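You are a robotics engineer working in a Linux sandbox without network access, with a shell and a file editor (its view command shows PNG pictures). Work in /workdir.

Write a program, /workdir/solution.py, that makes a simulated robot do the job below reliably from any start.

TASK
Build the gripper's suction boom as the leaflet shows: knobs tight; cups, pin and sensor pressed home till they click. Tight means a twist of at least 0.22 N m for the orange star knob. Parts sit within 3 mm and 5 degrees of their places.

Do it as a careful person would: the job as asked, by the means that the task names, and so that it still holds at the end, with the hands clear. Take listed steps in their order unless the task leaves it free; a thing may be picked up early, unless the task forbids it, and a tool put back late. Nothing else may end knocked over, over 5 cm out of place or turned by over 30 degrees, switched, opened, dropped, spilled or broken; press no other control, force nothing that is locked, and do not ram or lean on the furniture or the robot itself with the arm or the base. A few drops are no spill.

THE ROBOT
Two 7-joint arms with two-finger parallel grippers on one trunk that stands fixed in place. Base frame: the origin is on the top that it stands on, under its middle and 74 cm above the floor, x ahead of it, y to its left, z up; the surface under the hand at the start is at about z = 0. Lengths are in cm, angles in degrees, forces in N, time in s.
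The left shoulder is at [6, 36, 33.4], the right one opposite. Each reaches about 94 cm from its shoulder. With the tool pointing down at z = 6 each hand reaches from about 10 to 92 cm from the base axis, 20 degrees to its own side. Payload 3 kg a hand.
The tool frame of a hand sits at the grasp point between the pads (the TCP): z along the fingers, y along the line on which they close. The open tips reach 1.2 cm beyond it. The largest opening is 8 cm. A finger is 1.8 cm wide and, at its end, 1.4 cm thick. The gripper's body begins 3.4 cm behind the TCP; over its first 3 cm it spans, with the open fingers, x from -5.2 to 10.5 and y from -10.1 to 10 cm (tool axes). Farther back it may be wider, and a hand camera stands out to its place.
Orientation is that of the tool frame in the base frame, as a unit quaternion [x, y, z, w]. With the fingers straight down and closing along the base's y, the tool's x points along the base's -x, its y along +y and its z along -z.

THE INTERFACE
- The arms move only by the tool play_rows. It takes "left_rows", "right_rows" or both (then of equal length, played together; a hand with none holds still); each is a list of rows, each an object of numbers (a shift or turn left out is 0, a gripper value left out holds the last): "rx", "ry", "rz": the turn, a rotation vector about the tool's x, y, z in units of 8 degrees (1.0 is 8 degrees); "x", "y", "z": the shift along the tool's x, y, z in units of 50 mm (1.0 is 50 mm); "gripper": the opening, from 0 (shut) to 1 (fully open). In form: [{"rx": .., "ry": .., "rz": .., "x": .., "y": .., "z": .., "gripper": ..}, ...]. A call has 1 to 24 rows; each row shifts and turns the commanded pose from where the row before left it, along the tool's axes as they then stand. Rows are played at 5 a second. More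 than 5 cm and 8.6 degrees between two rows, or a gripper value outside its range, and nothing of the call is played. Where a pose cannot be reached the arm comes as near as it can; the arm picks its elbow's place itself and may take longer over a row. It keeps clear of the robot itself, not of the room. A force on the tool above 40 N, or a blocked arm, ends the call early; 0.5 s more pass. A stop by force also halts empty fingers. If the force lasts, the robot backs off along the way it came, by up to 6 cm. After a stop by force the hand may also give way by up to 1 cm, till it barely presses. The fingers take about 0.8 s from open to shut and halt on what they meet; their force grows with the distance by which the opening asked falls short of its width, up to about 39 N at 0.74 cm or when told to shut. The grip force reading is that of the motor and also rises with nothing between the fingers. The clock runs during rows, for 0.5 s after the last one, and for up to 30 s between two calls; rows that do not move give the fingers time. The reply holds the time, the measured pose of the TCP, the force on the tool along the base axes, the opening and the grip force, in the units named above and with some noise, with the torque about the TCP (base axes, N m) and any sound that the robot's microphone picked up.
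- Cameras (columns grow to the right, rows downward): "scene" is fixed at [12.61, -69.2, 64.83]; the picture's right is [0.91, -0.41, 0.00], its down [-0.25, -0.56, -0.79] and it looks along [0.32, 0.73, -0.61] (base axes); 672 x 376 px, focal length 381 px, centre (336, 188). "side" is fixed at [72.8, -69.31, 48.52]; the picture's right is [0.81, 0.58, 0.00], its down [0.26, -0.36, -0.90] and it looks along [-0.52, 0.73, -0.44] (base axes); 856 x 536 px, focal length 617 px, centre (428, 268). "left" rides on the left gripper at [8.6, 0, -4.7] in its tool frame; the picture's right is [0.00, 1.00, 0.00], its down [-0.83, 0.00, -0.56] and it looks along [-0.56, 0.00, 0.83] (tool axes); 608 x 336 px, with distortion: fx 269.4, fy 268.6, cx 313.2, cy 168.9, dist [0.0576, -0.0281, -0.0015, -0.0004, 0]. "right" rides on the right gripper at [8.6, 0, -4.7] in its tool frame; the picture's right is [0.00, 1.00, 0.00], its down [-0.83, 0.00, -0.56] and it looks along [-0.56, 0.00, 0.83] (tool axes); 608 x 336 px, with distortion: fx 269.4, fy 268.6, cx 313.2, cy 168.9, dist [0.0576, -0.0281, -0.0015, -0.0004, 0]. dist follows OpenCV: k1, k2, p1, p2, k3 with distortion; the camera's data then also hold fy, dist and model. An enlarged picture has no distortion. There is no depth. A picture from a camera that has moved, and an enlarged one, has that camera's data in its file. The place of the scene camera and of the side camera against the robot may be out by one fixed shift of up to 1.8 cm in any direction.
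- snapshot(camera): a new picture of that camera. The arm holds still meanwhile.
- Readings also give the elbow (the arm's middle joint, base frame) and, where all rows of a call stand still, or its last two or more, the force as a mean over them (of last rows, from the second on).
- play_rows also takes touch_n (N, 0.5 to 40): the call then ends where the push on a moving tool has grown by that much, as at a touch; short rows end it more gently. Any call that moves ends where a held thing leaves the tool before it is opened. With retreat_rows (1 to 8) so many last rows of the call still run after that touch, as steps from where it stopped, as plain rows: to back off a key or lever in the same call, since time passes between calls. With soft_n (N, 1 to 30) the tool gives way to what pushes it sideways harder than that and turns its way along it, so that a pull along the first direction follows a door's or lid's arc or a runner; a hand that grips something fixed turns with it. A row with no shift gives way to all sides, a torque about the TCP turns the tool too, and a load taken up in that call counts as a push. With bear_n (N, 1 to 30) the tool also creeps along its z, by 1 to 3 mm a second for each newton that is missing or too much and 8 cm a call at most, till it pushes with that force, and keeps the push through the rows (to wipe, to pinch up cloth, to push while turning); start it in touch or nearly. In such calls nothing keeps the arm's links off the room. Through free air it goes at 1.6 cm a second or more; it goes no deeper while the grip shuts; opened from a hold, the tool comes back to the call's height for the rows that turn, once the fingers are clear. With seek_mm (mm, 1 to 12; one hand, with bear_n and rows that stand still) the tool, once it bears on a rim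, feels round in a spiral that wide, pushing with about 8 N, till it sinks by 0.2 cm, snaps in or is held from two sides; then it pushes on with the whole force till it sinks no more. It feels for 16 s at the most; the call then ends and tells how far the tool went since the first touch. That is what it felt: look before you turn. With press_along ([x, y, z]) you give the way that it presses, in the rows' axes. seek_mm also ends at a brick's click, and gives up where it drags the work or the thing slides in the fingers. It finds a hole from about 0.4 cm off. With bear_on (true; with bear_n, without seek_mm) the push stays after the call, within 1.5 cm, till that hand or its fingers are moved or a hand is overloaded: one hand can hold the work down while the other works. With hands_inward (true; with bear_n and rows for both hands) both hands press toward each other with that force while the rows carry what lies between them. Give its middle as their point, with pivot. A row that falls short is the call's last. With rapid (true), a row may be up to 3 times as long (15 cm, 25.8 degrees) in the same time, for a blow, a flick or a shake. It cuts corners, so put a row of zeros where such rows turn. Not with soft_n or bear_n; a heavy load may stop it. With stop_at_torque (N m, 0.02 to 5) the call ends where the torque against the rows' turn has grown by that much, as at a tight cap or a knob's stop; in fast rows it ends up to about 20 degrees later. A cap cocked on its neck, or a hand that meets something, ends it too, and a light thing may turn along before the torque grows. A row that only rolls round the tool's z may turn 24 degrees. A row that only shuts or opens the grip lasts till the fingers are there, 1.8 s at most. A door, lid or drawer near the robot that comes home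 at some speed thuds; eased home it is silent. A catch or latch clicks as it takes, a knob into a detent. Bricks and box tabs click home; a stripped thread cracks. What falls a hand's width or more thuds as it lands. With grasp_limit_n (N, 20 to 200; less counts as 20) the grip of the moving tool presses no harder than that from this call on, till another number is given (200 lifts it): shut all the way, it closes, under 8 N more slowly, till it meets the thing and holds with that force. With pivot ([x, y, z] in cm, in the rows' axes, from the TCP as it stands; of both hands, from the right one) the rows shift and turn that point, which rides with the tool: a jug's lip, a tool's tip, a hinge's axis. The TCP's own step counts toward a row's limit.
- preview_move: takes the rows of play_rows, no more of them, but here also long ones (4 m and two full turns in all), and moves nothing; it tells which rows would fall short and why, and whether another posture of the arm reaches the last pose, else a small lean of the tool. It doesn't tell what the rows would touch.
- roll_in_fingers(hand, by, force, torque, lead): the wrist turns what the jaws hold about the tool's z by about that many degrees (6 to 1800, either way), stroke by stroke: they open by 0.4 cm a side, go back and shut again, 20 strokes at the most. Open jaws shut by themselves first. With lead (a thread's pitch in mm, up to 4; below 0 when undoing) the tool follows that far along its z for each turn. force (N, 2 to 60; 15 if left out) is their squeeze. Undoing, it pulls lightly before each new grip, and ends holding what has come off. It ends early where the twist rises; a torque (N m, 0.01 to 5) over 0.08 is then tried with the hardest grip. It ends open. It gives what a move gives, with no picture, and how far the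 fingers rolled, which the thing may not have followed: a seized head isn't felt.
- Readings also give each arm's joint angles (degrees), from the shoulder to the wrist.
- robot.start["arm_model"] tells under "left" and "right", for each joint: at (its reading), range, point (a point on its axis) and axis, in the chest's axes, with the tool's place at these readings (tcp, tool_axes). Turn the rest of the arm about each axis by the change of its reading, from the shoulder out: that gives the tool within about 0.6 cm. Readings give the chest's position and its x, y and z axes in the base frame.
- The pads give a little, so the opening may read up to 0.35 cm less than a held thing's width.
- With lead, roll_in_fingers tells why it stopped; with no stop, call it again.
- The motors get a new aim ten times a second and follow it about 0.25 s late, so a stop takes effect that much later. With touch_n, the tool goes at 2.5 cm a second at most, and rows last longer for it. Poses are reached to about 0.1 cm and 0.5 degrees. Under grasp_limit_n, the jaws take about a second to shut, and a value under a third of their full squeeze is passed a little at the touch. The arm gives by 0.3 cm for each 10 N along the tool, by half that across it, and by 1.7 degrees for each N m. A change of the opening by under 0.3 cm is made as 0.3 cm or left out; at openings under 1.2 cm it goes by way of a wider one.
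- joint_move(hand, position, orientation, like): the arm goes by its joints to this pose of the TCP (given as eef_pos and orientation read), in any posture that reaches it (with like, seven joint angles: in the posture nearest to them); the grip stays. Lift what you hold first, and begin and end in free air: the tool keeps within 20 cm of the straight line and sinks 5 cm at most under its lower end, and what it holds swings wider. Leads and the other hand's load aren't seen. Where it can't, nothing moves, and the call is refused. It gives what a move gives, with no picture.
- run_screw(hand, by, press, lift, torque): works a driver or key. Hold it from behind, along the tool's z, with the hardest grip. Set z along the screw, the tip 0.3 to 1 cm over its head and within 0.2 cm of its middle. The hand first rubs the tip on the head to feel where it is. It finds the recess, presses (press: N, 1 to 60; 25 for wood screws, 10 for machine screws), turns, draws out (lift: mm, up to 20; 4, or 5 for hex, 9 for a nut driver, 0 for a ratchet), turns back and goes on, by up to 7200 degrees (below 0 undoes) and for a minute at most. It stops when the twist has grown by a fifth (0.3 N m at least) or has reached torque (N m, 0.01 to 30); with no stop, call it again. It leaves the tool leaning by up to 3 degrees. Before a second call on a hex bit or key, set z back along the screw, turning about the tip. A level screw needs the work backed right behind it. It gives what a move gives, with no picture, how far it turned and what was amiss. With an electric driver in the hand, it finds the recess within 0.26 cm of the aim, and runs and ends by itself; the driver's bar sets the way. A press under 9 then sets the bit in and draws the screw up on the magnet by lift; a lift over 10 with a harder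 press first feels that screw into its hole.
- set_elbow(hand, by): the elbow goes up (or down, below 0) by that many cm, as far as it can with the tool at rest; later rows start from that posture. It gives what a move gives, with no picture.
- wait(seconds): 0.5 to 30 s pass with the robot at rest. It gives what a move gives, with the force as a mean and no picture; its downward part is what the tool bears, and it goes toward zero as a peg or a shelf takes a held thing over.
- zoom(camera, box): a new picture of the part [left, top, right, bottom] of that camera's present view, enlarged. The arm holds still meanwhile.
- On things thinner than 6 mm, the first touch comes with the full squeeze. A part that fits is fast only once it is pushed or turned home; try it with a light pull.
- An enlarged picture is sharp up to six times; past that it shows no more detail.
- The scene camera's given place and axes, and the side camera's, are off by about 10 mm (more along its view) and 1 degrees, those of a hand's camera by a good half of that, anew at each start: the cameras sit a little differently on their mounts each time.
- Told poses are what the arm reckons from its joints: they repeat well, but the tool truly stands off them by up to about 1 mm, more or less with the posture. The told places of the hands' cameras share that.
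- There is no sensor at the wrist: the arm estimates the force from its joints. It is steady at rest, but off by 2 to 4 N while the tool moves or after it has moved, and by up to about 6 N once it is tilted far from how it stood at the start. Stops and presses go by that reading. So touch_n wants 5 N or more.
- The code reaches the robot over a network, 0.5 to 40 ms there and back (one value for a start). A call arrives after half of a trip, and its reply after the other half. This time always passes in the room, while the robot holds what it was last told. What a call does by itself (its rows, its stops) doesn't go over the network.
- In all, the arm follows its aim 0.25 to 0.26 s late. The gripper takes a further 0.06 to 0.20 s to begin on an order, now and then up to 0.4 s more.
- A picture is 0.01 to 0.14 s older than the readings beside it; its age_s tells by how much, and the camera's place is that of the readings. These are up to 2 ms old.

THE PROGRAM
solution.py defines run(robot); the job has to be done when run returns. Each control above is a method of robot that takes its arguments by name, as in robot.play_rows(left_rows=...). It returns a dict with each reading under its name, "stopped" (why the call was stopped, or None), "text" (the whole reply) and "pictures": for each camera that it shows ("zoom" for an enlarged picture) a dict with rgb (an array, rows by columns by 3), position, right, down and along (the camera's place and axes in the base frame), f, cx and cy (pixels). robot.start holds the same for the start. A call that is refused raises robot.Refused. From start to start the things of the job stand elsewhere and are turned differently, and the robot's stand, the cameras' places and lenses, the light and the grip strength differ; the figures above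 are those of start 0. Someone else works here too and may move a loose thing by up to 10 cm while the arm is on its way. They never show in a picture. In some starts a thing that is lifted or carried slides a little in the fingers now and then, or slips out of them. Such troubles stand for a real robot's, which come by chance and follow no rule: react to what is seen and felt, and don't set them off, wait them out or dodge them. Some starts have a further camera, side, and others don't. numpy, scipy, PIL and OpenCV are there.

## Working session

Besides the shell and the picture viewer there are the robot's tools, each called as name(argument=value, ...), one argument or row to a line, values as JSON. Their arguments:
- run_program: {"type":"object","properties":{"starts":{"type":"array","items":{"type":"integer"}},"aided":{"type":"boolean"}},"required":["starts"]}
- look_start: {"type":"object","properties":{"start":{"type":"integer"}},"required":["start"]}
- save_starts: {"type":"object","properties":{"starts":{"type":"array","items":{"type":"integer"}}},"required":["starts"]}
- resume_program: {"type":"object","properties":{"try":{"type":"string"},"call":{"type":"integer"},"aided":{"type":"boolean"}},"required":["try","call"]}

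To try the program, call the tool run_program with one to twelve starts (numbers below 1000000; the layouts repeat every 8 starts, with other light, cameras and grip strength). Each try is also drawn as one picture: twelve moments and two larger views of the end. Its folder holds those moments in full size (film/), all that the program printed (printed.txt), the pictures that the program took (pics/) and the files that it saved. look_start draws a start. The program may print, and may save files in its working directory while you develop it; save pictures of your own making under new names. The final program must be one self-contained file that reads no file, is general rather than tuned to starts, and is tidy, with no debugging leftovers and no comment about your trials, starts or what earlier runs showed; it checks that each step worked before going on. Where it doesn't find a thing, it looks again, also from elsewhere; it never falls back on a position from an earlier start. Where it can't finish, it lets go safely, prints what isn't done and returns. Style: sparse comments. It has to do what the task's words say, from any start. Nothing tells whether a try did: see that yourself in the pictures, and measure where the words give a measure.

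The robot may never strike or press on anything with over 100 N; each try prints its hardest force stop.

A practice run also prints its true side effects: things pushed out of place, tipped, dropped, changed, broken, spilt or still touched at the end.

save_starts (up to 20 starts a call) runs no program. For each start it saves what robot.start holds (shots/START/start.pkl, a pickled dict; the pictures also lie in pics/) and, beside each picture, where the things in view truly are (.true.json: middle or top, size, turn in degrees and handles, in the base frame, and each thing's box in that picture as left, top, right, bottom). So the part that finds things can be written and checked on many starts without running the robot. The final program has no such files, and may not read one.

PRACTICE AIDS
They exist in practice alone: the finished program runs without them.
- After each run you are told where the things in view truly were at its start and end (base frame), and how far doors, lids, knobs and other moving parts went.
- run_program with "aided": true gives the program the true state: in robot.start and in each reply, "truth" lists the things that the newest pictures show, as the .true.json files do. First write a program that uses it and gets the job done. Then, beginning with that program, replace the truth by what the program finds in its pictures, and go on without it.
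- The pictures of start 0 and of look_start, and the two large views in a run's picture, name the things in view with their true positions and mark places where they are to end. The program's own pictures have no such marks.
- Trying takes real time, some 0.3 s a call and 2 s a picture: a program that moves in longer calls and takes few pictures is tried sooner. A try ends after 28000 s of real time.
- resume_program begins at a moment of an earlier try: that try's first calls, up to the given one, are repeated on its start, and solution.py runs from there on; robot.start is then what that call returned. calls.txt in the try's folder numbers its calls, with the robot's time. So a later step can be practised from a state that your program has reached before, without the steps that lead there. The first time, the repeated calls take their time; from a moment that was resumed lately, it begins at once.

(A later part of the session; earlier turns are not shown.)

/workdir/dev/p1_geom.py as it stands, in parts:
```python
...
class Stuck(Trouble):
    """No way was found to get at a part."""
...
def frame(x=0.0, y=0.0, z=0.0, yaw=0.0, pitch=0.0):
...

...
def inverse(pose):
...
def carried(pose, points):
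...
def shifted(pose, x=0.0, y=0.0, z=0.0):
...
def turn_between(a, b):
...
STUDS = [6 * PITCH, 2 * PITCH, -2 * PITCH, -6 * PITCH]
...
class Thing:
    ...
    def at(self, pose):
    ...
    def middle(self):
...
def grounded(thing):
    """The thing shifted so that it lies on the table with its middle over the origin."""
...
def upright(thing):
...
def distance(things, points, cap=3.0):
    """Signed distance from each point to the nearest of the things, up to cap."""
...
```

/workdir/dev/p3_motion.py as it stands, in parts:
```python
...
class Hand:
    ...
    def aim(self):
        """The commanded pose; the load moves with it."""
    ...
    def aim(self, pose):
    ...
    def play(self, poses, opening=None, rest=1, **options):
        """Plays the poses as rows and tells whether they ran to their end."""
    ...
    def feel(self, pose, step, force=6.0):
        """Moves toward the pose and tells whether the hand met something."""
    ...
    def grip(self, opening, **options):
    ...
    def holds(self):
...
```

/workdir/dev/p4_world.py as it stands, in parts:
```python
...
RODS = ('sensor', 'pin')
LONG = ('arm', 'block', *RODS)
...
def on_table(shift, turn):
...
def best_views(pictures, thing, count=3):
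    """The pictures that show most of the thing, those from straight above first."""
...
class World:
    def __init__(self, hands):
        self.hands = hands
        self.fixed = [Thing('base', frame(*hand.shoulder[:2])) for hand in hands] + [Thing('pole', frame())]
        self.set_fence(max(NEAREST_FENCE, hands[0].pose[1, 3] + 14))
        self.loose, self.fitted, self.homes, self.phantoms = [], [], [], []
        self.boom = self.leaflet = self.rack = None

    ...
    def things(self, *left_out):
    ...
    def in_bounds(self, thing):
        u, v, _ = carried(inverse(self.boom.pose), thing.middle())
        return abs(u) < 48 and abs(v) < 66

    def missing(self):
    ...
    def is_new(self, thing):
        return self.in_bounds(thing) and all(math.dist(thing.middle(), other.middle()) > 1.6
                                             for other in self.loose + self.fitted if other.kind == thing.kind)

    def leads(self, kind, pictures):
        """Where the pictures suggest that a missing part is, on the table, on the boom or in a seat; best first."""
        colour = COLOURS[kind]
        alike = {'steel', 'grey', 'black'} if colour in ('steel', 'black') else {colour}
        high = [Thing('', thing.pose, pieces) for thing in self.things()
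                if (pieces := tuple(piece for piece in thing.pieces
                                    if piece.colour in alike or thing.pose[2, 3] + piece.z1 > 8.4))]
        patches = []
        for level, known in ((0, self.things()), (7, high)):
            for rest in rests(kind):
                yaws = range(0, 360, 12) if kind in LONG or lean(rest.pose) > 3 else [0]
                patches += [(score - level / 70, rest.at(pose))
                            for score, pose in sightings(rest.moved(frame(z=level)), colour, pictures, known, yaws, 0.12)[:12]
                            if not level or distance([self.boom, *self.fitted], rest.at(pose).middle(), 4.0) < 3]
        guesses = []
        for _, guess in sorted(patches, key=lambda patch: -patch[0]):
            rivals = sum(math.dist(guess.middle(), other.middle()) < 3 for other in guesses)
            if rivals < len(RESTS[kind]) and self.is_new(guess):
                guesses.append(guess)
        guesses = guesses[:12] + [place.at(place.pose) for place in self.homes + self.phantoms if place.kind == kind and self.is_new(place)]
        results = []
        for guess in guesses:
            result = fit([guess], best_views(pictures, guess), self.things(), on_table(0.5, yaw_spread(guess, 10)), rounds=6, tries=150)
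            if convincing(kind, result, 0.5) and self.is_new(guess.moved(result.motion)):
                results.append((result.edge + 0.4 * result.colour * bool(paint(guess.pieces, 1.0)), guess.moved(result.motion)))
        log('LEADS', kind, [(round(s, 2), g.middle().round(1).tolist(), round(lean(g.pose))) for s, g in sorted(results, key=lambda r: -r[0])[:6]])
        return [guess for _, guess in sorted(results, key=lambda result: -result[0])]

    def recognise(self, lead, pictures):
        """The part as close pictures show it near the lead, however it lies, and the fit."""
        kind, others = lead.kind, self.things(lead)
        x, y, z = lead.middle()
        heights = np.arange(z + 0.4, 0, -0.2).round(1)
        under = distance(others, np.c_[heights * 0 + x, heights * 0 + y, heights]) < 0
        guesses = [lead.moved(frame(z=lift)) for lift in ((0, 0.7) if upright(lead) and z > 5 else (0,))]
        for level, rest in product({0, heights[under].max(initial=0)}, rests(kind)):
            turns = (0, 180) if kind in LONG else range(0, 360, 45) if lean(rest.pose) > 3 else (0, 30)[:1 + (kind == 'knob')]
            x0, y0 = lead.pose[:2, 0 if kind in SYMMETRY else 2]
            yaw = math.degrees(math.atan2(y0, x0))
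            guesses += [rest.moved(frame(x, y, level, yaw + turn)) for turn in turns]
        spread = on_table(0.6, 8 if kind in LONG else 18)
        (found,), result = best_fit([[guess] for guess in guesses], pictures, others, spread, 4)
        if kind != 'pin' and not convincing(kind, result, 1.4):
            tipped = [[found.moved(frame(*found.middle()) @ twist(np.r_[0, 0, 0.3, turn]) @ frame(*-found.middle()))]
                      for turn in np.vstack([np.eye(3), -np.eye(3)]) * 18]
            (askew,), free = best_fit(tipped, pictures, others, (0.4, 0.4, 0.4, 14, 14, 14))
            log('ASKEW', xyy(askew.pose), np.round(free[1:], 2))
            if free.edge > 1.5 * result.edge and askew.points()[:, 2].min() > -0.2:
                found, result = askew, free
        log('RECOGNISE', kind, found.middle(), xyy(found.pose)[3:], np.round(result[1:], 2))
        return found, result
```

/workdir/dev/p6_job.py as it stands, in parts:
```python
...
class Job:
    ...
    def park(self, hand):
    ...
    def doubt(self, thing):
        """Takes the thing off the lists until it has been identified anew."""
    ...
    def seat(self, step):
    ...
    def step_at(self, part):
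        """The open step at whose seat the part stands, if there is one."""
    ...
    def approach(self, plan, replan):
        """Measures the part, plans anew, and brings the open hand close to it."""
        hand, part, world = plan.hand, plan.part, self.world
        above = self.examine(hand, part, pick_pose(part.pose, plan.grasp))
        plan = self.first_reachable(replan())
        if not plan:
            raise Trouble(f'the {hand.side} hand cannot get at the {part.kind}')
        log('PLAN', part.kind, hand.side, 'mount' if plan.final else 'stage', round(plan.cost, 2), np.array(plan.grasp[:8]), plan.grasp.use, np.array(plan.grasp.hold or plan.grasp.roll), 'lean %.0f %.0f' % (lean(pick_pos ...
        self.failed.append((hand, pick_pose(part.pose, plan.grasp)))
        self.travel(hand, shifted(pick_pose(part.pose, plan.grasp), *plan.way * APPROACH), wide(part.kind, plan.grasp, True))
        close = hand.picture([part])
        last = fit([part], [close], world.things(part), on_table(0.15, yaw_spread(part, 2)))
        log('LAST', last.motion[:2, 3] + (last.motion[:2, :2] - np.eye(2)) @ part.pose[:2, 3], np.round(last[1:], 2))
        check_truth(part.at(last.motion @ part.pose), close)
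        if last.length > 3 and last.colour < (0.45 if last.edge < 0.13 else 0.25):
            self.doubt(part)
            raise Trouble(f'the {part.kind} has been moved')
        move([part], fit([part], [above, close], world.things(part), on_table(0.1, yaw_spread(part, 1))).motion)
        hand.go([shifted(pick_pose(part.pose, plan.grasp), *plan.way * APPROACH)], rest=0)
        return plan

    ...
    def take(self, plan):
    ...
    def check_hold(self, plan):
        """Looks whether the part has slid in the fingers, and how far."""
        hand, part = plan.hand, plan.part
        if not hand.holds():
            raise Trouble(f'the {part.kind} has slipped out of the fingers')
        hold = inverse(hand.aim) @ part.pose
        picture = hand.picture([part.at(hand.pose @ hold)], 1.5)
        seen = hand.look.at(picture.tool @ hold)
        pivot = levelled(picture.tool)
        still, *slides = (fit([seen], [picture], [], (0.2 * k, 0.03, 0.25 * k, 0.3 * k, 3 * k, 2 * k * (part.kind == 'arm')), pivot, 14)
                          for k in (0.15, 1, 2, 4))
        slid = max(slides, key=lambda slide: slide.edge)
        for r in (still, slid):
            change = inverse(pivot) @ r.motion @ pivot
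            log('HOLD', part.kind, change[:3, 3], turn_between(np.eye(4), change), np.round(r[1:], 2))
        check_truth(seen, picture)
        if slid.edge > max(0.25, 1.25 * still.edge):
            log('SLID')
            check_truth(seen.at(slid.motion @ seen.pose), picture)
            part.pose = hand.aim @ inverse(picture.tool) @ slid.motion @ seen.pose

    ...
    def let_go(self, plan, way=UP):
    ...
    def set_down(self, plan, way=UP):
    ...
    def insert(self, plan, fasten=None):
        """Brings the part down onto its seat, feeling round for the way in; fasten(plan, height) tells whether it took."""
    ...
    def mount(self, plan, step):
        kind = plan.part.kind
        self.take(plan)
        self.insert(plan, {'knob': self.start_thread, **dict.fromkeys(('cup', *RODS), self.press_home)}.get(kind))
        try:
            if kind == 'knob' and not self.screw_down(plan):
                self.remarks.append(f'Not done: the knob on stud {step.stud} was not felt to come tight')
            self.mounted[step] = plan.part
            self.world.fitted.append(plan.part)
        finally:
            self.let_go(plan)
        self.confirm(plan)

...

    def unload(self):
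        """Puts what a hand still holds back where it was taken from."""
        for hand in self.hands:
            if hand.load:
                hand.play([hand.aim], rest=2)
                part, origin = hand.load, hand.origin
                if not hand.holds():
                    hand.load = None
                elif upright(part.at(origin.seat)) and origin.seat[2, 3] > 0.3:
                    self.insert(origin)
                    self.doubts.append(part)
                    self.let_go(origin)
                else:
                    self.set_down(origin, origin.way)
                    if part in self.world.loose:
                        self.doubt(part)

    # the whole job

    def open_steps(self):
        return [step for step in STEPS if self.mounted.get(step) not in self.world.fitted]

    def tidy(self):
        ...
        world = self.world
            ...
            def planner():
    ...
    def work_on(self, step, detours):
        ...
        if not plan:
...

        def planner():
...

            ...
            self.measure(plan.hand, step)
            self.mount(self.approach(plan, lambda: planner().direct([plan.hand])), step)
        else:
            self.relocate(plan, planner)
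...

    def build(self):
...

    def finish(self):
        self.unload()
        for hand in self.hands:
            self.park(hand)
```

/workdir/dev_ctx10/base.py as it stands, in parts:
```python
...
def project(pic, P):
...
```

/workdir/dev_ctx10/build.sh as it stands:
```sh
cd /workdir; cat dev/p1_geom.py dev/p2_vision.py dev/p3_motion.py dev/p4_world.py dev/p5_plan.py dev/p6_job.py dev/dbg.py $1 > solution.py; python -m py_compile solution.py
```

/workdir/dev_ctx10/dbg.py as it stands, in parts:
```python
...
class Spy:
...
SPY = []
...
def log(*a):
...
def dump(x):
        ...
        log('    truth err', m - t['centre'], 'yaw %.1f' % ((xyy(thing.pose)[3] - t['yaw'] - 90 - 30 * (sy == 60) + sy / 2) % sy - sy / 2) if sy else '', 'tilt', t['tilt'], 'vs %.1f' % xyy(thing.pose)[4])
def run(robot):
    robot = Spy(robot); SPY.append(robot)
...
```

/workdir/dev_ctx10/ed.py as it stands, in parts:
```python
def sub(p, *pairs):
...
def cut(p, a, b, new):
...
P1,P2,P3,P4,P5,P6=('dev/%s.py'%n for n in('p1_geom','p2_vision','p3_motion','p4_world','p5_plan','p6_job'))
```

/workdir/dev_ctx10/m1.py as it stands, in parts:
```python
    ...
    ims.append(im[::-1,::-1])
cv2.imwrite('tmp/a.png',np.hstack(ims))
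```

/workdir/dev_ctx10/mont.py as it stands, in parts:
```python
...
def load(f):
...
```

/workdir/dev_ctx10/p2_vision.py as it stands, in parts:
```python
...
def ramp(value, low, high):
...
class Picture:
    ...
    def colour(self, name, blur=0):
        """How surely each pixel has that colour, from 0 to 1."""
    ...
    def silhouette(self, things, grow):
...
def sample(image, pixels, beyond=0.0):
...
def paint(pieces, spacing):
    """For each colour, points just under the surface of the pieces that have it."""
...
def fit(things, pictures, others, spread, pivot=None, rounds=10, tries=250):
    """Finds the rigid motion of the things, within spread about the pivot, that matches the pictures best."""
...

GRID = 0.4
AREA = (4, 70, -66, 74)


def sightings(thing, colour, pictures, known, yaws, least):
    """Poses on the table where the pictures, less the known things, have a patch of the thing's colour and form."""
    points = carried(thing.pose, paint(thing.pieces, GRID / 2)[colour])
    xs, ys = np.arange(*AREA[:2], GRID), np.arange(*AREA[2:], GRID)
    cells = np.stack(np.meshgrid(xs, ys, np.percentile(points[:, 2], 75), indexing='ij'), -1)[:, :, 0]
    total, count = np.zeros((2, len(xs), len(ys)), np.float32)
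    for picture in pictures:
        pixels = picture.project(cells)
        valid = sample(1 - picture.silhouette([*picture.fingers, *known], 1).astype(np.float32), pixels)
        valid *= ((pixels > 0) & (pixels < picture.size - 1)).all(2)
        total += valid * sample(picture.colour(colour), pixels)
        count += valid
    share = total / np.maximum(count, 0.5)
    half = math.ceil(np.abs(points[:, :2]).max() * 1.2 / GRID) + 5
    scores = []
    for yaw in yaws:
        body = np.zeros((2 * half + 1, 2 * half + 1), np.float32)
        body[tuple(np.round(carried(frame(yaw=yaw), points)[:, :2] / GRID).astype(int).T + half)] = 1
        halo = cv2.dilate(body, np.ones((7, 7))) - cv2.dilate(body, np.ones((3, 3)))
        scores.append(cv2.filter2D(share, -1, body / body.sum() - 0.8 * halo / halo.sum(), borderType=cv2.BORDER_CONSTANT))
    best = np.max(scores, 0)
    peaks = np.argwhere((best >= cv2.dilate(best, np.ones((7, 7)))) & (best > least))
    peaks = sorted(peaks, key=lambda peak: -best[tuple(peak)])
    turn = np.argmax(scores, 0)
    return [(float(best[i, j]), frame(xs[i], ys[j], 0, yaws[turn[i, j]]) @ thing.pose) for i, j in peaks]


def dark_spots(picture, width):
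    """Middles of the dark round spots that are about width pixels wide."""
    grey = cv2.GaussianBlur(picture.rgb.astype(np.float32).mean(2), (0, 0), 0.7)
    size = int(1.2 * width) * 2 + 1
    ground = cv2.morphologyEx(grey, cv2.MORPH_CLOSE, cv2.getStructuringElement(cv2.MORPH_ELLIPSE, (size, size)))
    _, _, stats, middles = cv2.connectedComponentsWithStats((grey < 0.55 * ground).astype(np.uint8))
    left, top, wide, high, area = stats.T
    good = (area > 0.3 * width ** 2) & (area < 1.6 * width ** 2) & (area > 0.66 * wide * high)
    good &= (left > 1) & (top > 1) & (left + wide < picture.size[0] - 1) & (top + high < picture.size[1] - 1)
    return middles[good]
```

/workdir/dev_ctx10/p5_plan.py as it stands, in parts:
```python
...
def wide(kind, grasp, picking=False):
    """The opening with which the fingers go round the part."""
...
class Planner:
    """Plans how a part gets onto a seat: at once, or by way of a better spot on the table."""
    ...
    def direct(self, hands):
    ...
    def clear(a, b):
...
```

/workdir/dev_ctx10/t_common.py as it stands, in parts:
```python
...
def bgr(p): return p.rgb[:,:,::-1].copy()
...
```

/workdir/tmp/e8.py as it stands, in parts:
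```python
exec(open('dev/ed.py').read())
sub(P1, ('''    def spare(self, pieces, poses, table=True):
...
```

```bash
cd /workdir; cat dev/t_common.py; cat dev/show.sh dev/lg.sh; grep -n "not gripped" runs/035_start*/log.txt | head; grep -n "RECOGNISE pin" -A1 runs/035_start0/log.txt | grep -v '^--' | head -40 | cut -c1-200
```

```text
import sys,pickle,glob,json,time
exec(open('dev/p1_geom.py').read()); exec(open('dev/p2_vision.py').read())
sys.path.insert(0,'dev')
from mont import mont
np.set_printoptions(precision=3,suppress=True,linewidth=170)
CAM_AX = np.array([[0, 1., 0], [-0.8266, 0, -0.5627], [-0.5627, 0, 0.8266]]).T
U,_,V=np.linalg.svd(CAM_AX); MOUNT=pose_of([8.58,0,-4.72],U@V)
class H:
    def __init__(s,m): s.mount=m
X=np.load('tmp/D0.npy'); H0={'left':H(MOUNT@twist(X[:6])),'right':H(MOUNT@twist(X[6:12]))}
def old(f,hand=None):
    p=pickle.load(open(f,'rb')); h=p['hand']
    C=np.c_[p['right'],p['down'],p['along']]; U,_,V=np.linalg.svd(C); C=U@V
    return Picture(p,hand or H0[h],pose_of(p['last'][h+'_eef_pos'],C@MOUNT[:3,:3].T),p['last'][h+'_opening'])
def draw(pic,things,others=(),z=2,col=(255,0,255),im=None):
    if im is None: im=cv2.resize((255*(pic.rgb[:,:,::-1]/255.)**.75).astype(np.uint8),None,fx=z,fy=z,interpolation=cv2.INTER_CUBIC)
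    for th in things:
        t=Template(pic,[th],[o for o in [*things,*others] if o is not th])
        for u in pic.project(t.edges): cv2.circle(im,tuple(int(x) for x in ((u+.5)*z-.5)*16),20,col,-1,cv2.LINE_AA,4)
    return im
def xyy(T): return np.r_[T[:3,3],np.degrees(np.arctan2(T[1,0],T[0,0]))]
def load(f,hand=None):
    d=pickle.load(open(f,'rb')); d['rgb']=cv2.imdecode(d['png'],1)[:,:,::-1].copy()
    p=Picture(d,hand or H(d['mount']),d['tool'],d['opening']); p.d=d; p.name=f; p.truth=d['truth']; return p
def bgr(p): return p.rgb[:,:,::-1].copy()
exec(open('dev/p3_motion.py').read()); exec(open('dev/p4_world.py').read())
VERB=[1]
def log(*a):
    if VERB[0]: print(*a)
KN={'black cup arm':'arm','yellow stem spring':'spring','red locator block':'block','blue bellows cup':'cup','tall locating pin':'pin','orange-tipped sensor':'sensor','orange star knob':'knob'}
def true_things(pics):
    T={}
    for p in pics:
        for t in p.truth:
            k=KN.get(t['name'])
            if not k: continue
            x,y,_=t['centre']; yaw=t['yaw']+90
            P=frame(x,y,t['foot_top_z'][0],yaw+(30 if k=='knob' else 0))@frame(-2.3 if k=='arm' else 0)
            T[(k,round(x),round(y))]=Thing(k,P)
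    return list(T.values())
# usage: show.sh RUN FROM TO
awk -v a=$2 -v b=$3 '$1>=a && $1<=b' /workdir/runs/$1/log.txt | grep -v " PIC \|preview" | sed "s/; the commanded.*//; s/{'hardest press[^}]*}//; s/the held thing left the tool/LEFT/; s/ (left hand)\| (right hand)//" | cut -c1-${4:-200}
# usage: lg.sh RUN  -> log without motion lines
grep -v '^[0-9]* [0-9]*    [lr] [0-9]' /workdir/runs/$1/log.txt | grep -v ' PIC ' | cut -c1-220
runs/035_start0/log.txt:1877:1680 2542 TROUBLE the pin was not gripped
runs/035_start0/log.txt:1912:1713 2582 TROUBLE the pin was not gripped
runs/035_start0/log.txt:1946:1745 2621 TROUBLE the pin was not gripped
runs/035_start0/log.txt:1988:1784 2674 TROUBLE the pin was not gripped
runs/035_start0/log.txt:2023:1817 2714 TROUBLE the pin was not gripped
runs/035_start0/log.txt:2057:1849 2754 TROUBLE the pin was not gripped
runs/035_start0/log.txt:2112:1899 2830 TROUBLE the pin was not gripped
runs/035_start0/log.txt:2147:1932 2871 TROUBLE the pin was not gripped
runs/035_start0/log.txt:2187:1969 2922 TROUBLE the pin was not gripped
runs/035_start0/log.txt:2221:2001 2960 TROUBLE the pin was not gripped
1498:1329 2084 RECOGNISE pin [ 26.13 -36.88   4.98] [9.49 0.  ] [ 0.25  1.   66.56]
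1499-1329 2084     truth err [ 0.03  0.12 -0.05]  tilt 0 vs 0.0
1557:1381 2193 RECOGNISE pin [ 26.05 -36.83   4.98] [12.61  0.  ] [ 0.26  1.   67.08]
1558-1381 2193     truth err [ 0.05  0.07 -0.05]  tilt 0 vs 0.0
1824:1623 2460 RECOGNISE pin [24.61  7.66 11.58] [-3.58  0.  ] [ 0.08  1.   65.78]
1825-1623 2460     truth err [0.71 2.56 7.05]  tilt 0 vs 0.0
1851:1659 2506 RECOGNISE pin [ 12.   -62.03   0.83] [-178.39   92.5 ] [ 0.13  0.84 81.12]
1852-1659 2506     truth err [-11.17 -67.11  -4.3 ]  tilt 0 vs 92.5
1883:1688 2549 RECOGNISE pin [ 11.8  -64.19   0.83] [-179.49   92.5 ] [ 0.13  0.93 82.16]
1884-1688 2549     truth err [-11.36 -69.28  -4.3 ]  tilt 0 vs 92.5
1893:1698 2560 RECOGNISE pin [ 27.6  -62.69   0.83] [ 0.04 92.5 ] [ 0.12  0.99 83.46]
1894-1698 2560     truth err [  2.96 -67.79  -4.3 ]  tilt 0 vs 92.5
1918:1721 2589 RECOGNISE pin [ 27.46 -64.62   0.83] [ 0.2 92.5] [ 0.11  0.99 82.68]
1919-1721 2589     truth err [  2.83 -69.72  -4.3 ]  tilt 0 vs 92.5
1927:1730 2598 RECOGNISE pin [ 16.06 -61.72   0.83] [-1.65 92.5 ] [ 0.11  0.89 82.94]
1928-1730 2598     truth err [ -8.58 -66.8   -4.3 ]  tilt 0 vs 92.5
1953:1754 2630 RECOGNISE pin [ 16.51 -64.05   0.83] [179.92  92.5 ] [ 0.11  0.92 81.9 ]
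1954-1754 2630     truth err [ -6.66 -69.15  -4.3 ]  tilt 0 vs 92.5
1962:1763 2639 RECOGNISE pin [  9.5  -61.73   0.83] [-178.66   92.5 ] [ 0.16  0.85 79.82]
1963-1763 2639     truth err [-13.67 -66.82  -4.3 ]  tilt 0 vs 92.5
1994:1792 2682 RECOGNISE pin [ 10.5  -64.05   0.83] [-179.42   92.5 ] [ 0.15  0.93 82.16]
1995-1792 2682     truth err [-12.67 -69.14  -4.3 ]  tilt 0 vs 92.5
2004:1802 2692 RECOGNISE pin [ 30.43 -61.76   0.83] [ 0.28 92.5 ] [ 0.16  0.97 83.2 ]
2005-1802 2692     truth err [  5.8  -66.86  -4.3 ]  tilt 0 vs 92.5
2029:1825 2721 RECOGNISE pin [ 30.26 -64.09   0.83] [-179.75   92.5 ] [ 0.14  0.99 82.94]
2030-1825 2721     truth err [  7.09 -69.19  -4.3 ]  tilt 0 vs 92.5
2038:1834 2729 RECOGNISE pin [ 17.26 -61.73   0.83] [-1.68 92.5 ] [ 0.15  0.9  82.94]
2039-1834 2729     truth err [ -7.37 -66.81  -4.3 ]  tilt 0 vs 92.5
2065:1859 2765 RECOGNISE pin [ 17.27 -63.97   0.83] [-0.96 92.5 ] [ 0.11  0.96 82.42]
2066-1859 2765     truth err [ -7.36 -69.05  -4.3 ]  tilt 0 vs 92.5
2074:1868 2774 RECOGNISE pin [  9.87 -61.72   0.83] [-178.74   92.5 ] [ 0.16  0.84 79.82]
2075-1868 2774     truth err [-13.3 -66.8  -4.3]  tilt 0 vs 92.5
2118:1907 2838 RECOGNISE pin [ 11.04 -64.73   0.83] [-179.71   92.5 ] [ 0.16  0.94 81.9 ]
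2119-1907 2838     truth err [-12.13 -69.83  -4.3 ]  tilt 0 vs 92.5
2128:1917 2849 RECOGNISE pin [ 27.23 -62.8    0.83] [-0.09 92.5 ] [ 0.12  0.99 83.46]
2129-1917 2849     truth err [  2.59 -67.9   -4.3 ]  tilt 0 vs 92.5
2153:1940 2879 RECOGNISE pin [ 27.42 -64.63   0.83] [179.85  92.5 ] [ 0.1   1.   82.94]
2154-1940 2879     truth err [  4.25 -69.73  -4.3 ]  tilt 0 vs 92.5
2162:1949 2888 RECOGNISE pin [ 14.62 -61.8    0.83] [178.35  92.5 ] [ 0.13  0.92 83.46]
2163-1949 2888     truth err [ -8.55 -66.92  -4.3 ]  tilt 0 vs 92.5
```

```bash
cd /workdir; cat dev/mont.py; sh dev/lg.sh 035_start0 | awk '$1>=1595 && $1<=1660' | cut -c1-250; ls runs/035_start0 | grep 'p16[0-5]'; python - <<'EOF'
exec(open('dev/t_common.py').read())
import os
ims=[]
for f in sorted(glob.glob('runs/035_start0/p16[0-5]*.pkl'))[-16:]:
    p=load(f); im=bgr(p)
    u=p.project(np.array([[23.9,5.1,0],[23.9,5.1,10]]))
    for a in u: cv2.circle(im,tuple(int(x) for x in a),6,(255,0,255),1)
    cv2.putText(im,os.path.basename(f),(5,20),0,.6,(0,255,255),2); ims.append(im)
ims=ims[:12]
cv2.imwrite('tmp/a.png',np.vstack([np.hstack(ims[i:i+3]) for i in range(0,12,3)]))
EOF
```

```text
import sys,cv2,numpy as np,pickle
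def load(f):
    if f.endswith('.pkl'): return pickle.load(open(f,'rb'))['rgb'][:,:,::-1].copy()
    return cv2.imread(f)
def mont(files,out,cols=3,w=608,flip=True,label=True):
    ims=[]
    for f in files:
        im=load(f) if isinstance(f,str) else f
        if flip: im=im[::-1,::-1]
        h=int(round(im.shape[0]*w/im.shape[1]))
        im=cv2.resize(im,(w,h),interpolation=cv2.INTER_CUBIC if w>im.shape[1] else cv2.INTER_AREA)
        if label and isinstance(f,str): cv2.putText(im,f.split('/')[-1],(3,14),0,0.45,(0,255,255),1)
        ims.append(im)
    rows=[]
    for i in range(0,len(ims),cols):
        r=ims[i:i+cols]; H=max(x.shape[0] for x in r)
        r=[np.pad(x,((0,H-x.shape[0]),(0,0),(0,0))) for x in r]
        while len(r)<cols: r.append(np.zeros_like(r[0]))
        rows.append(np.hstack(r))
    cv2.imwrite(out,np.vstack(rows))
if __name__=='__main__':
    out,cols,w,flip=sys.argv[1:5]
    mont(sys.argv[5:],out,int(cols),int(w),flip=='1')
1595 2430 EXAMINE pin [ 26.05 -36.83   0.5   12.61   0.  ] -> [ 26.04 -36.86   0.5   12.61   0.  ] [ 0.13  1.   20.28]
1595 2430     truth err [ 0.04  0.04 -0.05]  tilt 0 vs 0.0
1596 2430 PLAN pin right mount 1.63 [  0.    7.2   1.4  30.  -45.    0.    0.    0. ] mount 0 lean 45 45 [0. 0. 1.] [25.01  8.5   7.1  14.82  0.  ]
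1599 2432 LAST [ 0.02 -0.03] [ 0.32  1.   41.34]
1599 2432     truth err [ 0.06  0.   -0.05]  tilt 0 vs 0.0
1604 2438     truth err [ 0.06  0.01 -0.05]  tilt 0 vs 0.0
1604 2438 NOTE pin [-0.05  0.02  0.  ] [ 0.25  1.   25.48]
1604 2438     truth err [ 0.01  0.02 -0.05]  tilt 0 vs 0.0
1611 2452 FORCED DROP pin
1611 2452 TROUBLE forced
1617 2456 LEADS pin [(0.26, [24.4, 7.6, 11.6], 0)]
1623 2460 RECOGNISE pin [24.61  7.66 11.58] [-3.58  0.  ] [ 0.08  1.   65.78]
1623 2460     truth err [0.71 2.56 7.05]  tilt 0 vs 0.0
1652 2492 LEADS pin [(0.58, [12.1, -59.1, 0.8], 88), (0.52, [50.2, 65.0, 0.8], 88), (0.52, [58.2, -22.1, 0.8], 88), (0.52, [34.0, 65.0, 0.8], 88), (0.14, [32.0, -37.1, 5.0], 0), (0.09, [25.4, 8.6, 11.6], 0)]
1659 2506 RECOGNISE pin [ 12.   -62.03   0.83] [-178.39   92.5 ] [ 0.13  0.84 81.12]
1659 2506     truth err [-11.17 -67.11  -4.3 ]  tilt 0 vs 92.5
1659 2506 ENTER pin [ 12.   -62.03   0.83] None False
p1604.pkl
p1617.pkl
p1620.pkl
p1623.pkl
p1629.pkl
p1632.pkl
p1635.pkl
p1638.pkl
p1643.pkl
p1646.pkl
p1649.pkl
p1652.pkl
p1656.pkl
p1659.pkl
```

View /workdir/tmp/a.png

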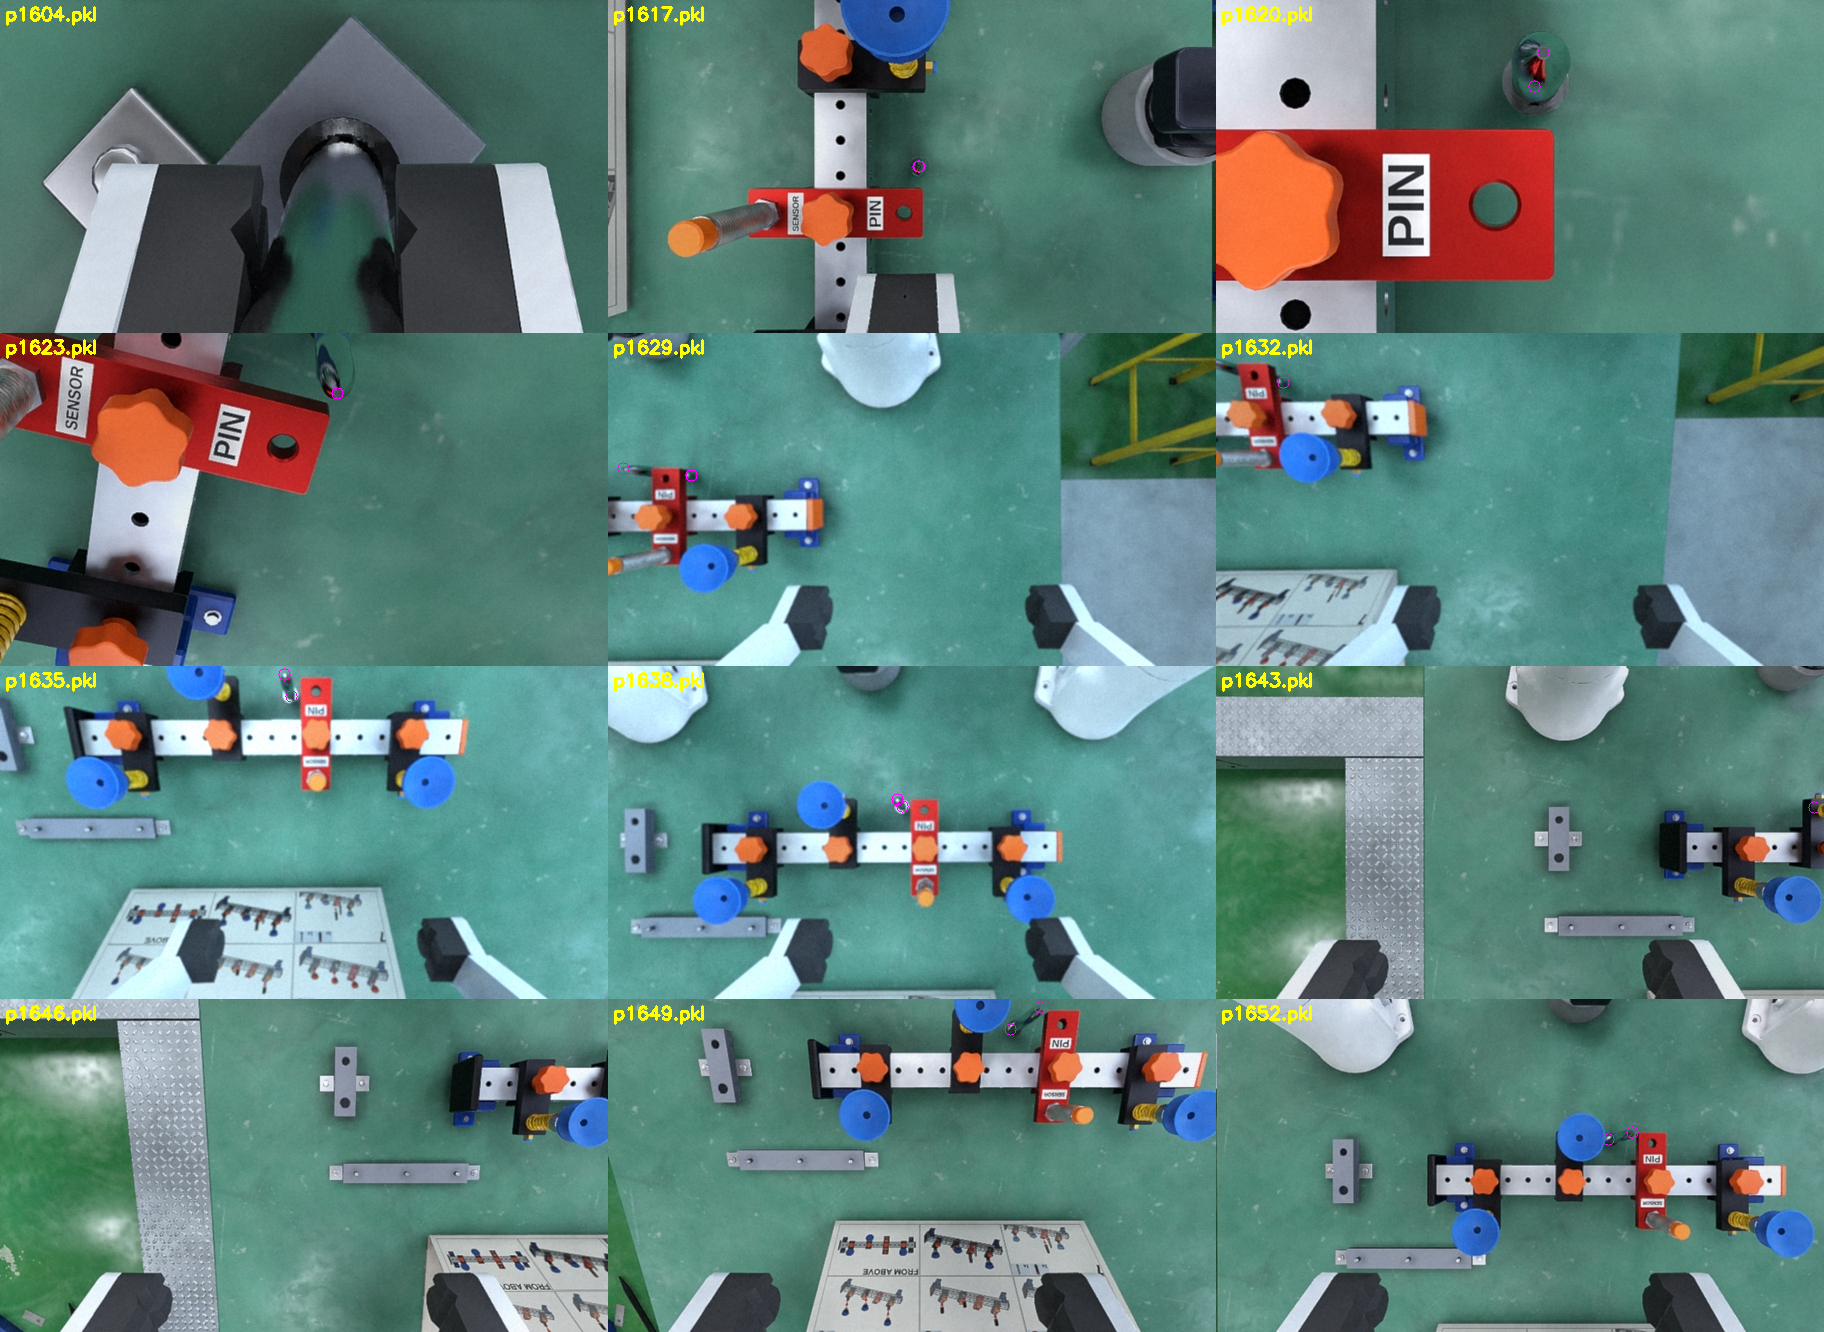

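```bash
cd /workdir; cat > /tmp/e2.py <<'EOF'
exec(open('dev/ed.py').read())
cut(P2,"GRID = 0.4","def dark_spots(",'''GRID = 0.4
XS, YS = np.arange(4, 70, GRID), np.arange(-66, 74, GRID)


def ground_map(pictures, images, known, heights):
    """The mean of the pictures' images over each place of the table at these heights, leaving out the known things."""
    cells = np.stack(np.meshgrid(XS, YS, heights, indexing='ij'), -1).reshape(len(XS), -1, 3)
    total, count = np.zeros((2, *cells.shape[:2]), np.float32)
    for picture, image in zip(pictures, images):
        pixels = picture.project(cells)
        valid = sample(1 - picture.silhouette([*picture.fingers, *known], 1).astype(np.float32), pixels)
        valid *= ((pixels > 0) & (pixels < picture.size - 1)).all(2)
        total += valid * sample(image, pixels)
        count += valid
    total, count = (sums.reshape(len(XS), len(YS), -1).sum(2) for sums in (total, count))
    return total / np.maximum(count, len(heights) / 2)


def peaks_of(scores, least):
    peaks = np.argwhere((scores >= cv2.dilate(scores, np.ones((7, 7)))) & (scores > least))
    return sorted(peaks, key=lambda peak: -scores[tuple(peak)])


def sightings(thing, colour, pictures, known, yaws, least):
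    """Poses on the table where the pictures, less the known things, have a patch of the thing's colour and form."""
    points = carried(thing.pose, paint(thing.pieces, GRID / 2)[colour])
    share = ground_map(pictures, [picture.colour(colour) for picture in pictures], known, [np.percentile(points[:, 2], 75)])
    half = math.ceil(np.abs(points[:, :2]).max() * 1.2 / GRID) + 5
    scores = []
    for yaw in yaws:
        body = np.zeros((2 * half + 1, 2 * half + 1), np.float32)
        body[tuple(np.round(carried(frame(yaw=yaw), points)[:, :2] / GRID).astype(int).T + half)] = 1
        halo = cv2.dilate(body, np.ones((7, 7))) - cv2.dilate(body, np.ones((3, 3)))
        scores.append(cv2.filter2D(share, -1, body / body.sum() - 0.8 * halo / halo.sum(), borderType=cv2.BORDER_CONSTANT))
    best, turn = np.max(scores, 0), np.argmax(scores, 0)
    return [(float(best[i, j]), frame(XS[i], YS[j], 0, yaws[turn[i, j]]) @ thing.pose) for i, j in peaks_of(best, least)]


def posts(pictures, known):
    """Poses on the table where something slim stands, of whatever colour."""
    def streaks(picture):
        rgb = np.ascontiguousarray(picture.rgb)
        contrast = np.abs(np.log((rgb + 12.0) / (cv2.medianBlur(rgb, 25) + 12.0))).max(2)
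        return cv2.GaussianBlur(ramp(contrast, 0.15, 0.45).astype(np.float32), (0, 0), 2)

    share = ground_map(pictures, map(streaks, pictures), known, np.linspace(1.3, 8.3, 6))
    share -= cv2.blur(share, (15, 15))
    return [frame(XS[i], YS[j]) for i, j in peaks_of(share, 0.1)]


''')
sub(P4,
("self.loose, self.fitted, self.homes, self.phantoms = [], [], [], []","self.loose, self.fitted, self.homes, self.phantoms, self.blanks = [], [], [], [], []"),
("""        u, v, _ = carried(inverse(self.boom.pose), thing.middle())
        return abs(u) < 48 and abs(v) < 66
""","""        \"\"\"Whether the thing is on the table and not behind the leaflet.\"\"\"
        u, v, _ = carried(inverse(self.boom.pose), thing.middle())
        behind, aside, _ = carried(inverse(self.leaflet.pose), thing.middle())
        return -35 < u < 44 and -60 < v < 56.5 and (behind < 0 or abs(aside) > 24)
"""),
("""        return self.in_bounds(thing) and all(math.dist(thing.middle(), other.middle()) > 1.6
                                             for other in self.loose + self.fitted if other.kind == thing.kind)
""","""        \"\"\"Whether the thing is neither a known one nor where the jaws have come up empty time and again.\"\"\"
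        def near(others, reach):
            return sum(other.kind == thing.kind and math.dist(thing.middle(), other.middle()) < reach for other in others)

        return self.in_bounds(thing) and not near(self.loose + self.fitted, 1.6) and near(self.blanks, 4) < 3
"""),
("""        guesses = guesses[:12] + [place.at(place.pose) for place in self.homes + self.phantoms if place.kind == kind and self.is_new(place)]
""","""        guesses = guesses[:12] + [place.at(place.pose) for place in self.homes + self.phantoms if place.kind == kind and self.is_new(place)]
        if kind in RODS:
            guesses += islice(filter(self.is_new, (Thing(kind, pose) for pose in posts(pictures, self.things()))), 5)
"""),
("""        spread = on_table(0.6, 8 if kind in LONG else 18)
""","""        guesses = [guess for guess in guesses if guess.kind != 'pin' or upright(guess)
                   or (distance(others, guess.points()) < -0.2).mean() < 0.15] or guesses
        spread = on_table(0.6, 8 if kind in LONG else 18)
"""))
sub(P6,
("""            self.doubt(part)
            hand.grip(wide(part.kind, grasp, True))
""","""            self.doubt(part)
            self.world.blanks += [part] * (hand.opening < 0.6)
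            hand.grip(wide(part.kind, grasp, True))
"""),
("""        kind = plan.part.kind
        self.take(plan)
        self.insert(""","""        kind = plan.part.kind
        self.insert("""),
("""            self.mount(self.approach(plan, lambda: planner().direct([plan.hand])), step)
""","""            plan = self.approach(plan, lambda: planner().direct([plan.hand]))
            self.take(plan)
            self.mount(plan, step)
"""))
cut(P6,"    def unload(self):","    # the whole job",'''    def put_back(self, hand):
        part, origin = hand.load, hand.origin
        step = self.step_at(part.at(origin.seat))
        if step and part.kind in RODS:
            self.mount(origin, step)
        elif upright(part.at(origin.seat)) and origin.seat[2, 3] > 0.3:
            self.insert(origin)
            self.world.loose.append(part)
            self.let_go(origin)
        else:
            self.set_down(origin, origin.way)
            if part in self.world.loose:
                self.doubt(part)

    def lay_aside(self, hand):
        part = hand.load
        for _, place in Planner(self.hands, self.world, part, None).places:
            with suppress(Trouble):
                if hand.load and hand.holds():
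                    self.set_down(hand.origin._replace(seat=shifted(grounded(part.at(hand.origin.seat)).pose, *place)))
        if part in self.world.loose:
            self.doubt(part)

    def unload(self):
        """Puts what a hand still holds back where it was taken from, or else on a free place."""
        for hand, way in product(self.hands, (self.put_back, self.lay_aside)):
            if hand.load:
                hand.play([hand.aim], rest=2)
                if hand.holds():
                    with suppress(Trouble):
                        way(hand)
                if not hand.holds():
                    hand.load = None
        if any(hand.load for hand in self.hands):
            raise Stuck('a part could not be put down')

''')
cut(P6,"    def finish(self):",None,'''    def finish(self):
        """Lets go of what is still held and takes the hands clear."""
        with suppress(Exception):
            self.unload()
        for hand in self.hands:
            with suppress(Exception):
                if hand.load:
                    hand.feel(shifted(hand.aim, z=-hand.aim[2, 3]), 0.4)
                    self.let_go(hand.origin)
            try:
                self.park(hand)
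            except Exception:
                hand.feel(shifted(hand.aim, z=max(0, 25 - hand.aim[2, 3])), 0.5, 10)


def run(robot):
    job = Job(robot)
    try:
        job.build()
    except Exception as trouble:
        log(traceback.format_exc())
        print(f'Stopped: {trouble}')
    job.finish()
    undone = [f'the {step.kind} at stud {step.stud} is not mounted' for step in job.open_steps()] + job.remarks
    print('Not done: ' + '; '.join(undone) if undone else 'The boom is built.')
''')
sub(P6,("f'Not done: the knob on stud {step.stud} was not felt to come tight'","f'the knob on stud {step.stud} was not felt to come tight'"),
("""        for r in (still, slid):
            change = inverse(pivot) @ r.motion @ pivot
            log('HOLD', part.kind, change[:3, 3], turn_between(np.eye(4), change), np.round(r[1:], 2))
""","""        log('HOLD', part.kind, np.round(still[1:], 2), (inverse(pivot) @ slid.motion @ pivot)[:3, 3], turn_between(np.eye(4), inverse(pivot) @ slid.motion @ pivot), np.round(slid[1:], 2))
"""))
cut('dev/dbg.py',"def run(robot):",None,'''_run = run
def run(robot):
    robot = Spy(robot); SPY.append(robot)
    t0 = time.process_time()
    _run(robot)
    log('END', time.process_time() - t0)
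''')
open('dev/release.sh','w').write('''cd /workdir; cat dev/p1_geom.py dev/p2_vision.py dev/p3_motion.py dev/p4_world.py dev/p5_plan.py dev/p6_job.py | grep -v '^ *\\(log\\|check_truth\\)(' > solution.py; python -m py_compile solution.py; grep -n 'log(\\|check_truth\\|dump(\\|xyy' solution.py | grep -v 'np.log('\n''')
EOF
python /tmp/e2.py; cat > dev/t26.py <<'EOF'
exec(open('dev/t_common.py').read())
boom=Thing('boom',frame(30,3))
known=[boom,Thing('leaflet',frame(48,0,0.3,0,30)),Thing('base',frame(6,36)),Thing('base',frame(6,-36)),Thing('pole',frame())]
for n,v in enumerate(STUDS):
    s=frame(30,3+v,5.2,180*(n==2))
    known+=[Thing('block' if n==1 else 'arm',s),Thing('knob',s@frame(z=3))]
    known+=[Thing('sensor',s@frame(5,0,1.9))] if n==1 else [Thing('spring',s@frame(5,0,3)),Thing('cup',s@frame(5,0,6.4))]
known+=[Thing('rack',frame(29,-37)),*[Thing('strip',frame(43,y)) for y in(-19,-27,-35)]]
for names in([1617],[1629,1632,1635,1638,1643,1646,1649,1652],[1643,1646,1649,1652]):
    P=[load('runs/035_start0/p%d.pkl'%n) for n in names]
    t=time.time(); R=[p[:2,3].round(1).tolist() for p in posts(P,known) if -57<p[1,3]<59 and p[0,3]<48]; print(time.time()-t,len(R),R[:8])
    th=Thing('pin',frame(23.9,5.1)); print(fit([th],best_views(P,th),known,on_table(.5,0),rounds=6,tries=150)[1:])
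    for x,y in R[:5]:
        th=Thing('pin',frame(x,y)); print('   ',x,y,fit([th],best_views(P,th),known,on_table(.5,0),rounds=6,tries=150)[1:])
P=[load('runs/035_start0/p%d.pkl'%n) for n in (1620,1623)]
th=Thing('pin',frame(23.9,5.1)); r=fit([th],P,known,on_table(.5,0)); print(r[1:],r.motion[:3,3])
EOF
python dev/t26.py; grep -n "sensor was not gripped" -B14 runs/035_start[15]/log.txt | grep -v PIC | cut -c1-230 | head -24
```

```text
0.12188363075256348 14 [[24.0, 5.2], [32.8, 6.4], [34.4, 6.8], [33.6, 18.4], [32.8, 11.6], [34.4, -8.8], [34.8, 20.0], [23.2, -2.4]]
(0.14900432527065277, 1.0, 28.86)
    24.0 5.2 (0.14889250695705414, 1.0, 28.86)
    32.8 6.4 (0.14290551841259003, 1.0, 17.16)
    34.4 6.8 (0.14121630787849426, 1.0, 24.18)
    33.6 18.4 (0.44612276554107666, 1.0, 2.8600000000000003)
    32.8 11.6 (0.01621529646217823, 1.0, 18.46)
0.44224095344543457 37 [[32.4, 10.8], [32.8, -1.6], [27.6, 11.2], [32.4, 6.0], [27.6, 6.0], [24.0, 5.2], [32.4, 18.4], [33.2, -18.4]]
(0.18583546983386703, 0.9999999999999999, 130.26000000000002)
    32.4 10.8 (0.09004459589536935, 1.0, 84.76)
    32.8 -1.6 (0.16411157685797662, 1.0, 66.56)
    27.6 11.2 (0.16973746929289704, 1.0, 69.16)
    32.4 6.0 (0.129688718014181, 1.0, 92.04)
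    27.6 6.0 (0.21401982360900043, 1.0, 78.26)
0.23291707038879395 40 [[27.6, 11.2], [32.4, 11.6], [27.6, 1.2], [32.4, 18.0], [33.6, 21.6], [24.4, 4.8], [33.2, -18.4], [23.6, 6.4]]
(0.1742757186293602, 1.0, 86.32000000000001)
    27.6 11.2 (0.1426075200084597, 1.0, 41.6)
    32.4 11.6 (0.15695645196772204, 1.0, 42.64)
    27.6 1.2 (0.1994704576452989, 1.0, 49.660000000000004)
    32.4 18.0 (0.09059064606061348, 1.0, 57.46)
    33.6 21.6 (0.08676418219817512, 1.0, 48.620000000000005)
(0.25857075754293174, 1.0, 67.08000000000001) [ 0.006 -0.037  0.   ]
runs/035_start1/log.txt-2422-2585 3553    l 10 {'touch_n': 15} [31.29, 19.41, 19.71] yaw -75 lean 34 F [-1.1, 1.0, 1.3] Tz -0.02 op 0.24 0.1 E [ 7 35 66] sw 1  {'hardest press of base, trunk or arm so far': '44 N'}
runs/035_start1/log.txt-2425-2587 3553 EXAMINE sensor [ 29.97  23.58   7.1  105.24   0.  ] -> [ 29.97  23.63   7.1  105.24   0.  ] [ 0.36  1.   12.42]
runs/035_start1/log.txt-2426-2587 3553     truth err [-0.03  0.03 -0.05]  tilt 0 vs 0.0
runs/035_start1/log.txt-2427-2588 3553 PLAN sensor left stage 3.88 [  0.    7.    1.8 180.    0.    0.    0.    0. ] mount 0 lean 0 0 [0. 0. 1.] [ 29.97  23.63   7.1  105.24   0.  ]
runs/035_start1/log.txt-2428-2590 3556    l 10  [29.93, 23.56, 20.11] yaw -75 lean 0 F [-1.3, 0.8, 0.4] Tz 0.12 op 3.16 0.1 E [ 2 59 57] sw 36  {'hardest press of base, trunk or arm so far': '44 N'}
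runs/035_start1/log.txt-2430-2591 3556 LAST [ 0.06 -0.04] [ 0.31  0.88 40.25]
runs/035_start1/log.txt-2431-2591 3556     truth err [ 0.03 -0.02 -0.05]  tilt 0 vs 0.0
runs/035_start1/log.txt-2432-2592 3557    l 1  [30.03, 23.53, 20.11] yaw -75 lean 0 F [-1.5, 1.4, 0.4] Tz 0.19 op 3.16 0.1 E [ 2 59 57] sw 36  {'hardest press of base, trunk or arm so far': '44 N'}
runs/035_start1/log.txt-2433-2593 3559    l 13 {'touch_n': 8} [30.01, 23.57, 16.8] yaw -75 lean 0 F [-1.5, 0.6, 1.2] Tz 0.16 op 3.16 0.0 E [ 6 60 55] sw 43  {'left hand out of reach, approached as far as the arm can': "row 8 (row 
runs/035_start1/log.txt-2434-2594 3560    l 3  [30.01, 23.57, 16.8] yaw -75 lean 0 F [-1.5, 0.6, 1.2] Tz 0.17 op 3.16 0.1 E [ 6 60 55] sw 43  {'hardest press of base, trunk or arm so far': '44 N'}
runs/035_start1/log.txt-2435-2595 3562    l 5  [29.97, 23.58, 20.12] yaw -75 lean 0 F [-0.1, 0.4, -0.9] Tz 0.14 op 3.16 0.0 E [ 5 62 53] sw 44  {'hardest press of base, trunk or arm so far': '44 N'}
runs/035_start1/log.txt:2436:2595 3562 TROUBLE the sensor was not gripped
--
runs/035_start5/log.txt-625-600 1170    r 5  [36.16, -46.4, 13.78] yaw 15 lean 34 F [3.0, -0.3, -3.2] Tz 0.01 op 2.83 0.0 E [ 14 -38  65] sw -0  {'hardest press of base, trunk or arm so far': '179 N'}
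runs/035_start5/log.txt-628-602 1170 EXAMINE sensor [ 31.94 -47.01   0.5   -0.04   0.  ] -> [ 31.97 -46.98   0.5   -0.04   0.  ] [ 0.66  1.   12.42]
runs/035_start5/log.txt-629-602 1170     truth err [-0.03  0.02 -0.05]  tilt 0 vs 0.0
runs/035_start5/log.txt-630-603 1170 PLAN sensor right stage 2.85 [ 0.   7.   1.8 15.   0.   0.   0.   0. ] mount 0 lean 0 0 [0. 0. 1.] [ 31.97 -46.98   0.5   -0.04   0.  ]
runs/035_start5/log.txt-631-605 1174    r 10  [32.02, -46.96, 13.51] yaw 15 lean 0 F [2.4, 0.6, -3.0] Tz 0.17 op 3.24 0.1 E [ -4 -47  63] sw -26  {'hardest press of base, trunk or arm so far': '179 N'}
runs/035_start5/log.txt-633-606 1174 LAST [0.03 0.06] [ 0.3   0.68 40.48]
runs/035_start5/log.txt-634-606 1174     truth err [-0.    0.08 -0.05]  tilt 0 vs 0.0
runs/035_start5/log.txt-635-607 1175    r 1  [32.02, -46.97, 13.5] yaw 15 lean 0 F [2.4, 0.5, -3.0] Tz 0.17 op 3.24 0.0 E [ -4 -47  63] sw -26  {'hardest press of base, trunk or arm so far': '179 N'}
runs/035_start5/log.txt-636-608 1178    r 12 {'touch_n': 8} [32.01, -46.99, 7.91] yaw 15 lean 0 F [0.7, 0.8, -1.9] Tz 0.2 op 3.24 0.0 E [  9 -44  65] sw -11  {'right hand out of reach, approached as far as the arm can': "row 12 (r
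runs/035_start5/log.txt-637-609 1179    r 3  [32.0, -47.0, 7.91] yaw 15 lean 0 F [0.7, 0.7, -1.9] Tz 0.2 op 3.24 0.0 E [  9 -44  65] sw -11  {'hardest press of base, trunk or arm so far': '179 N'}
runs/035_start5/log.txt-638-610 1181    r 7  [31.99, -46.97, 13.54] yaw 15 lean 0 F [-1.1, 0.2, -3.1] Tz -0.08 op 3.24 0.1 E [ -4 -47  62] sw -26  {'hardest press of base, trunk or arm so far': '179 N'}
```

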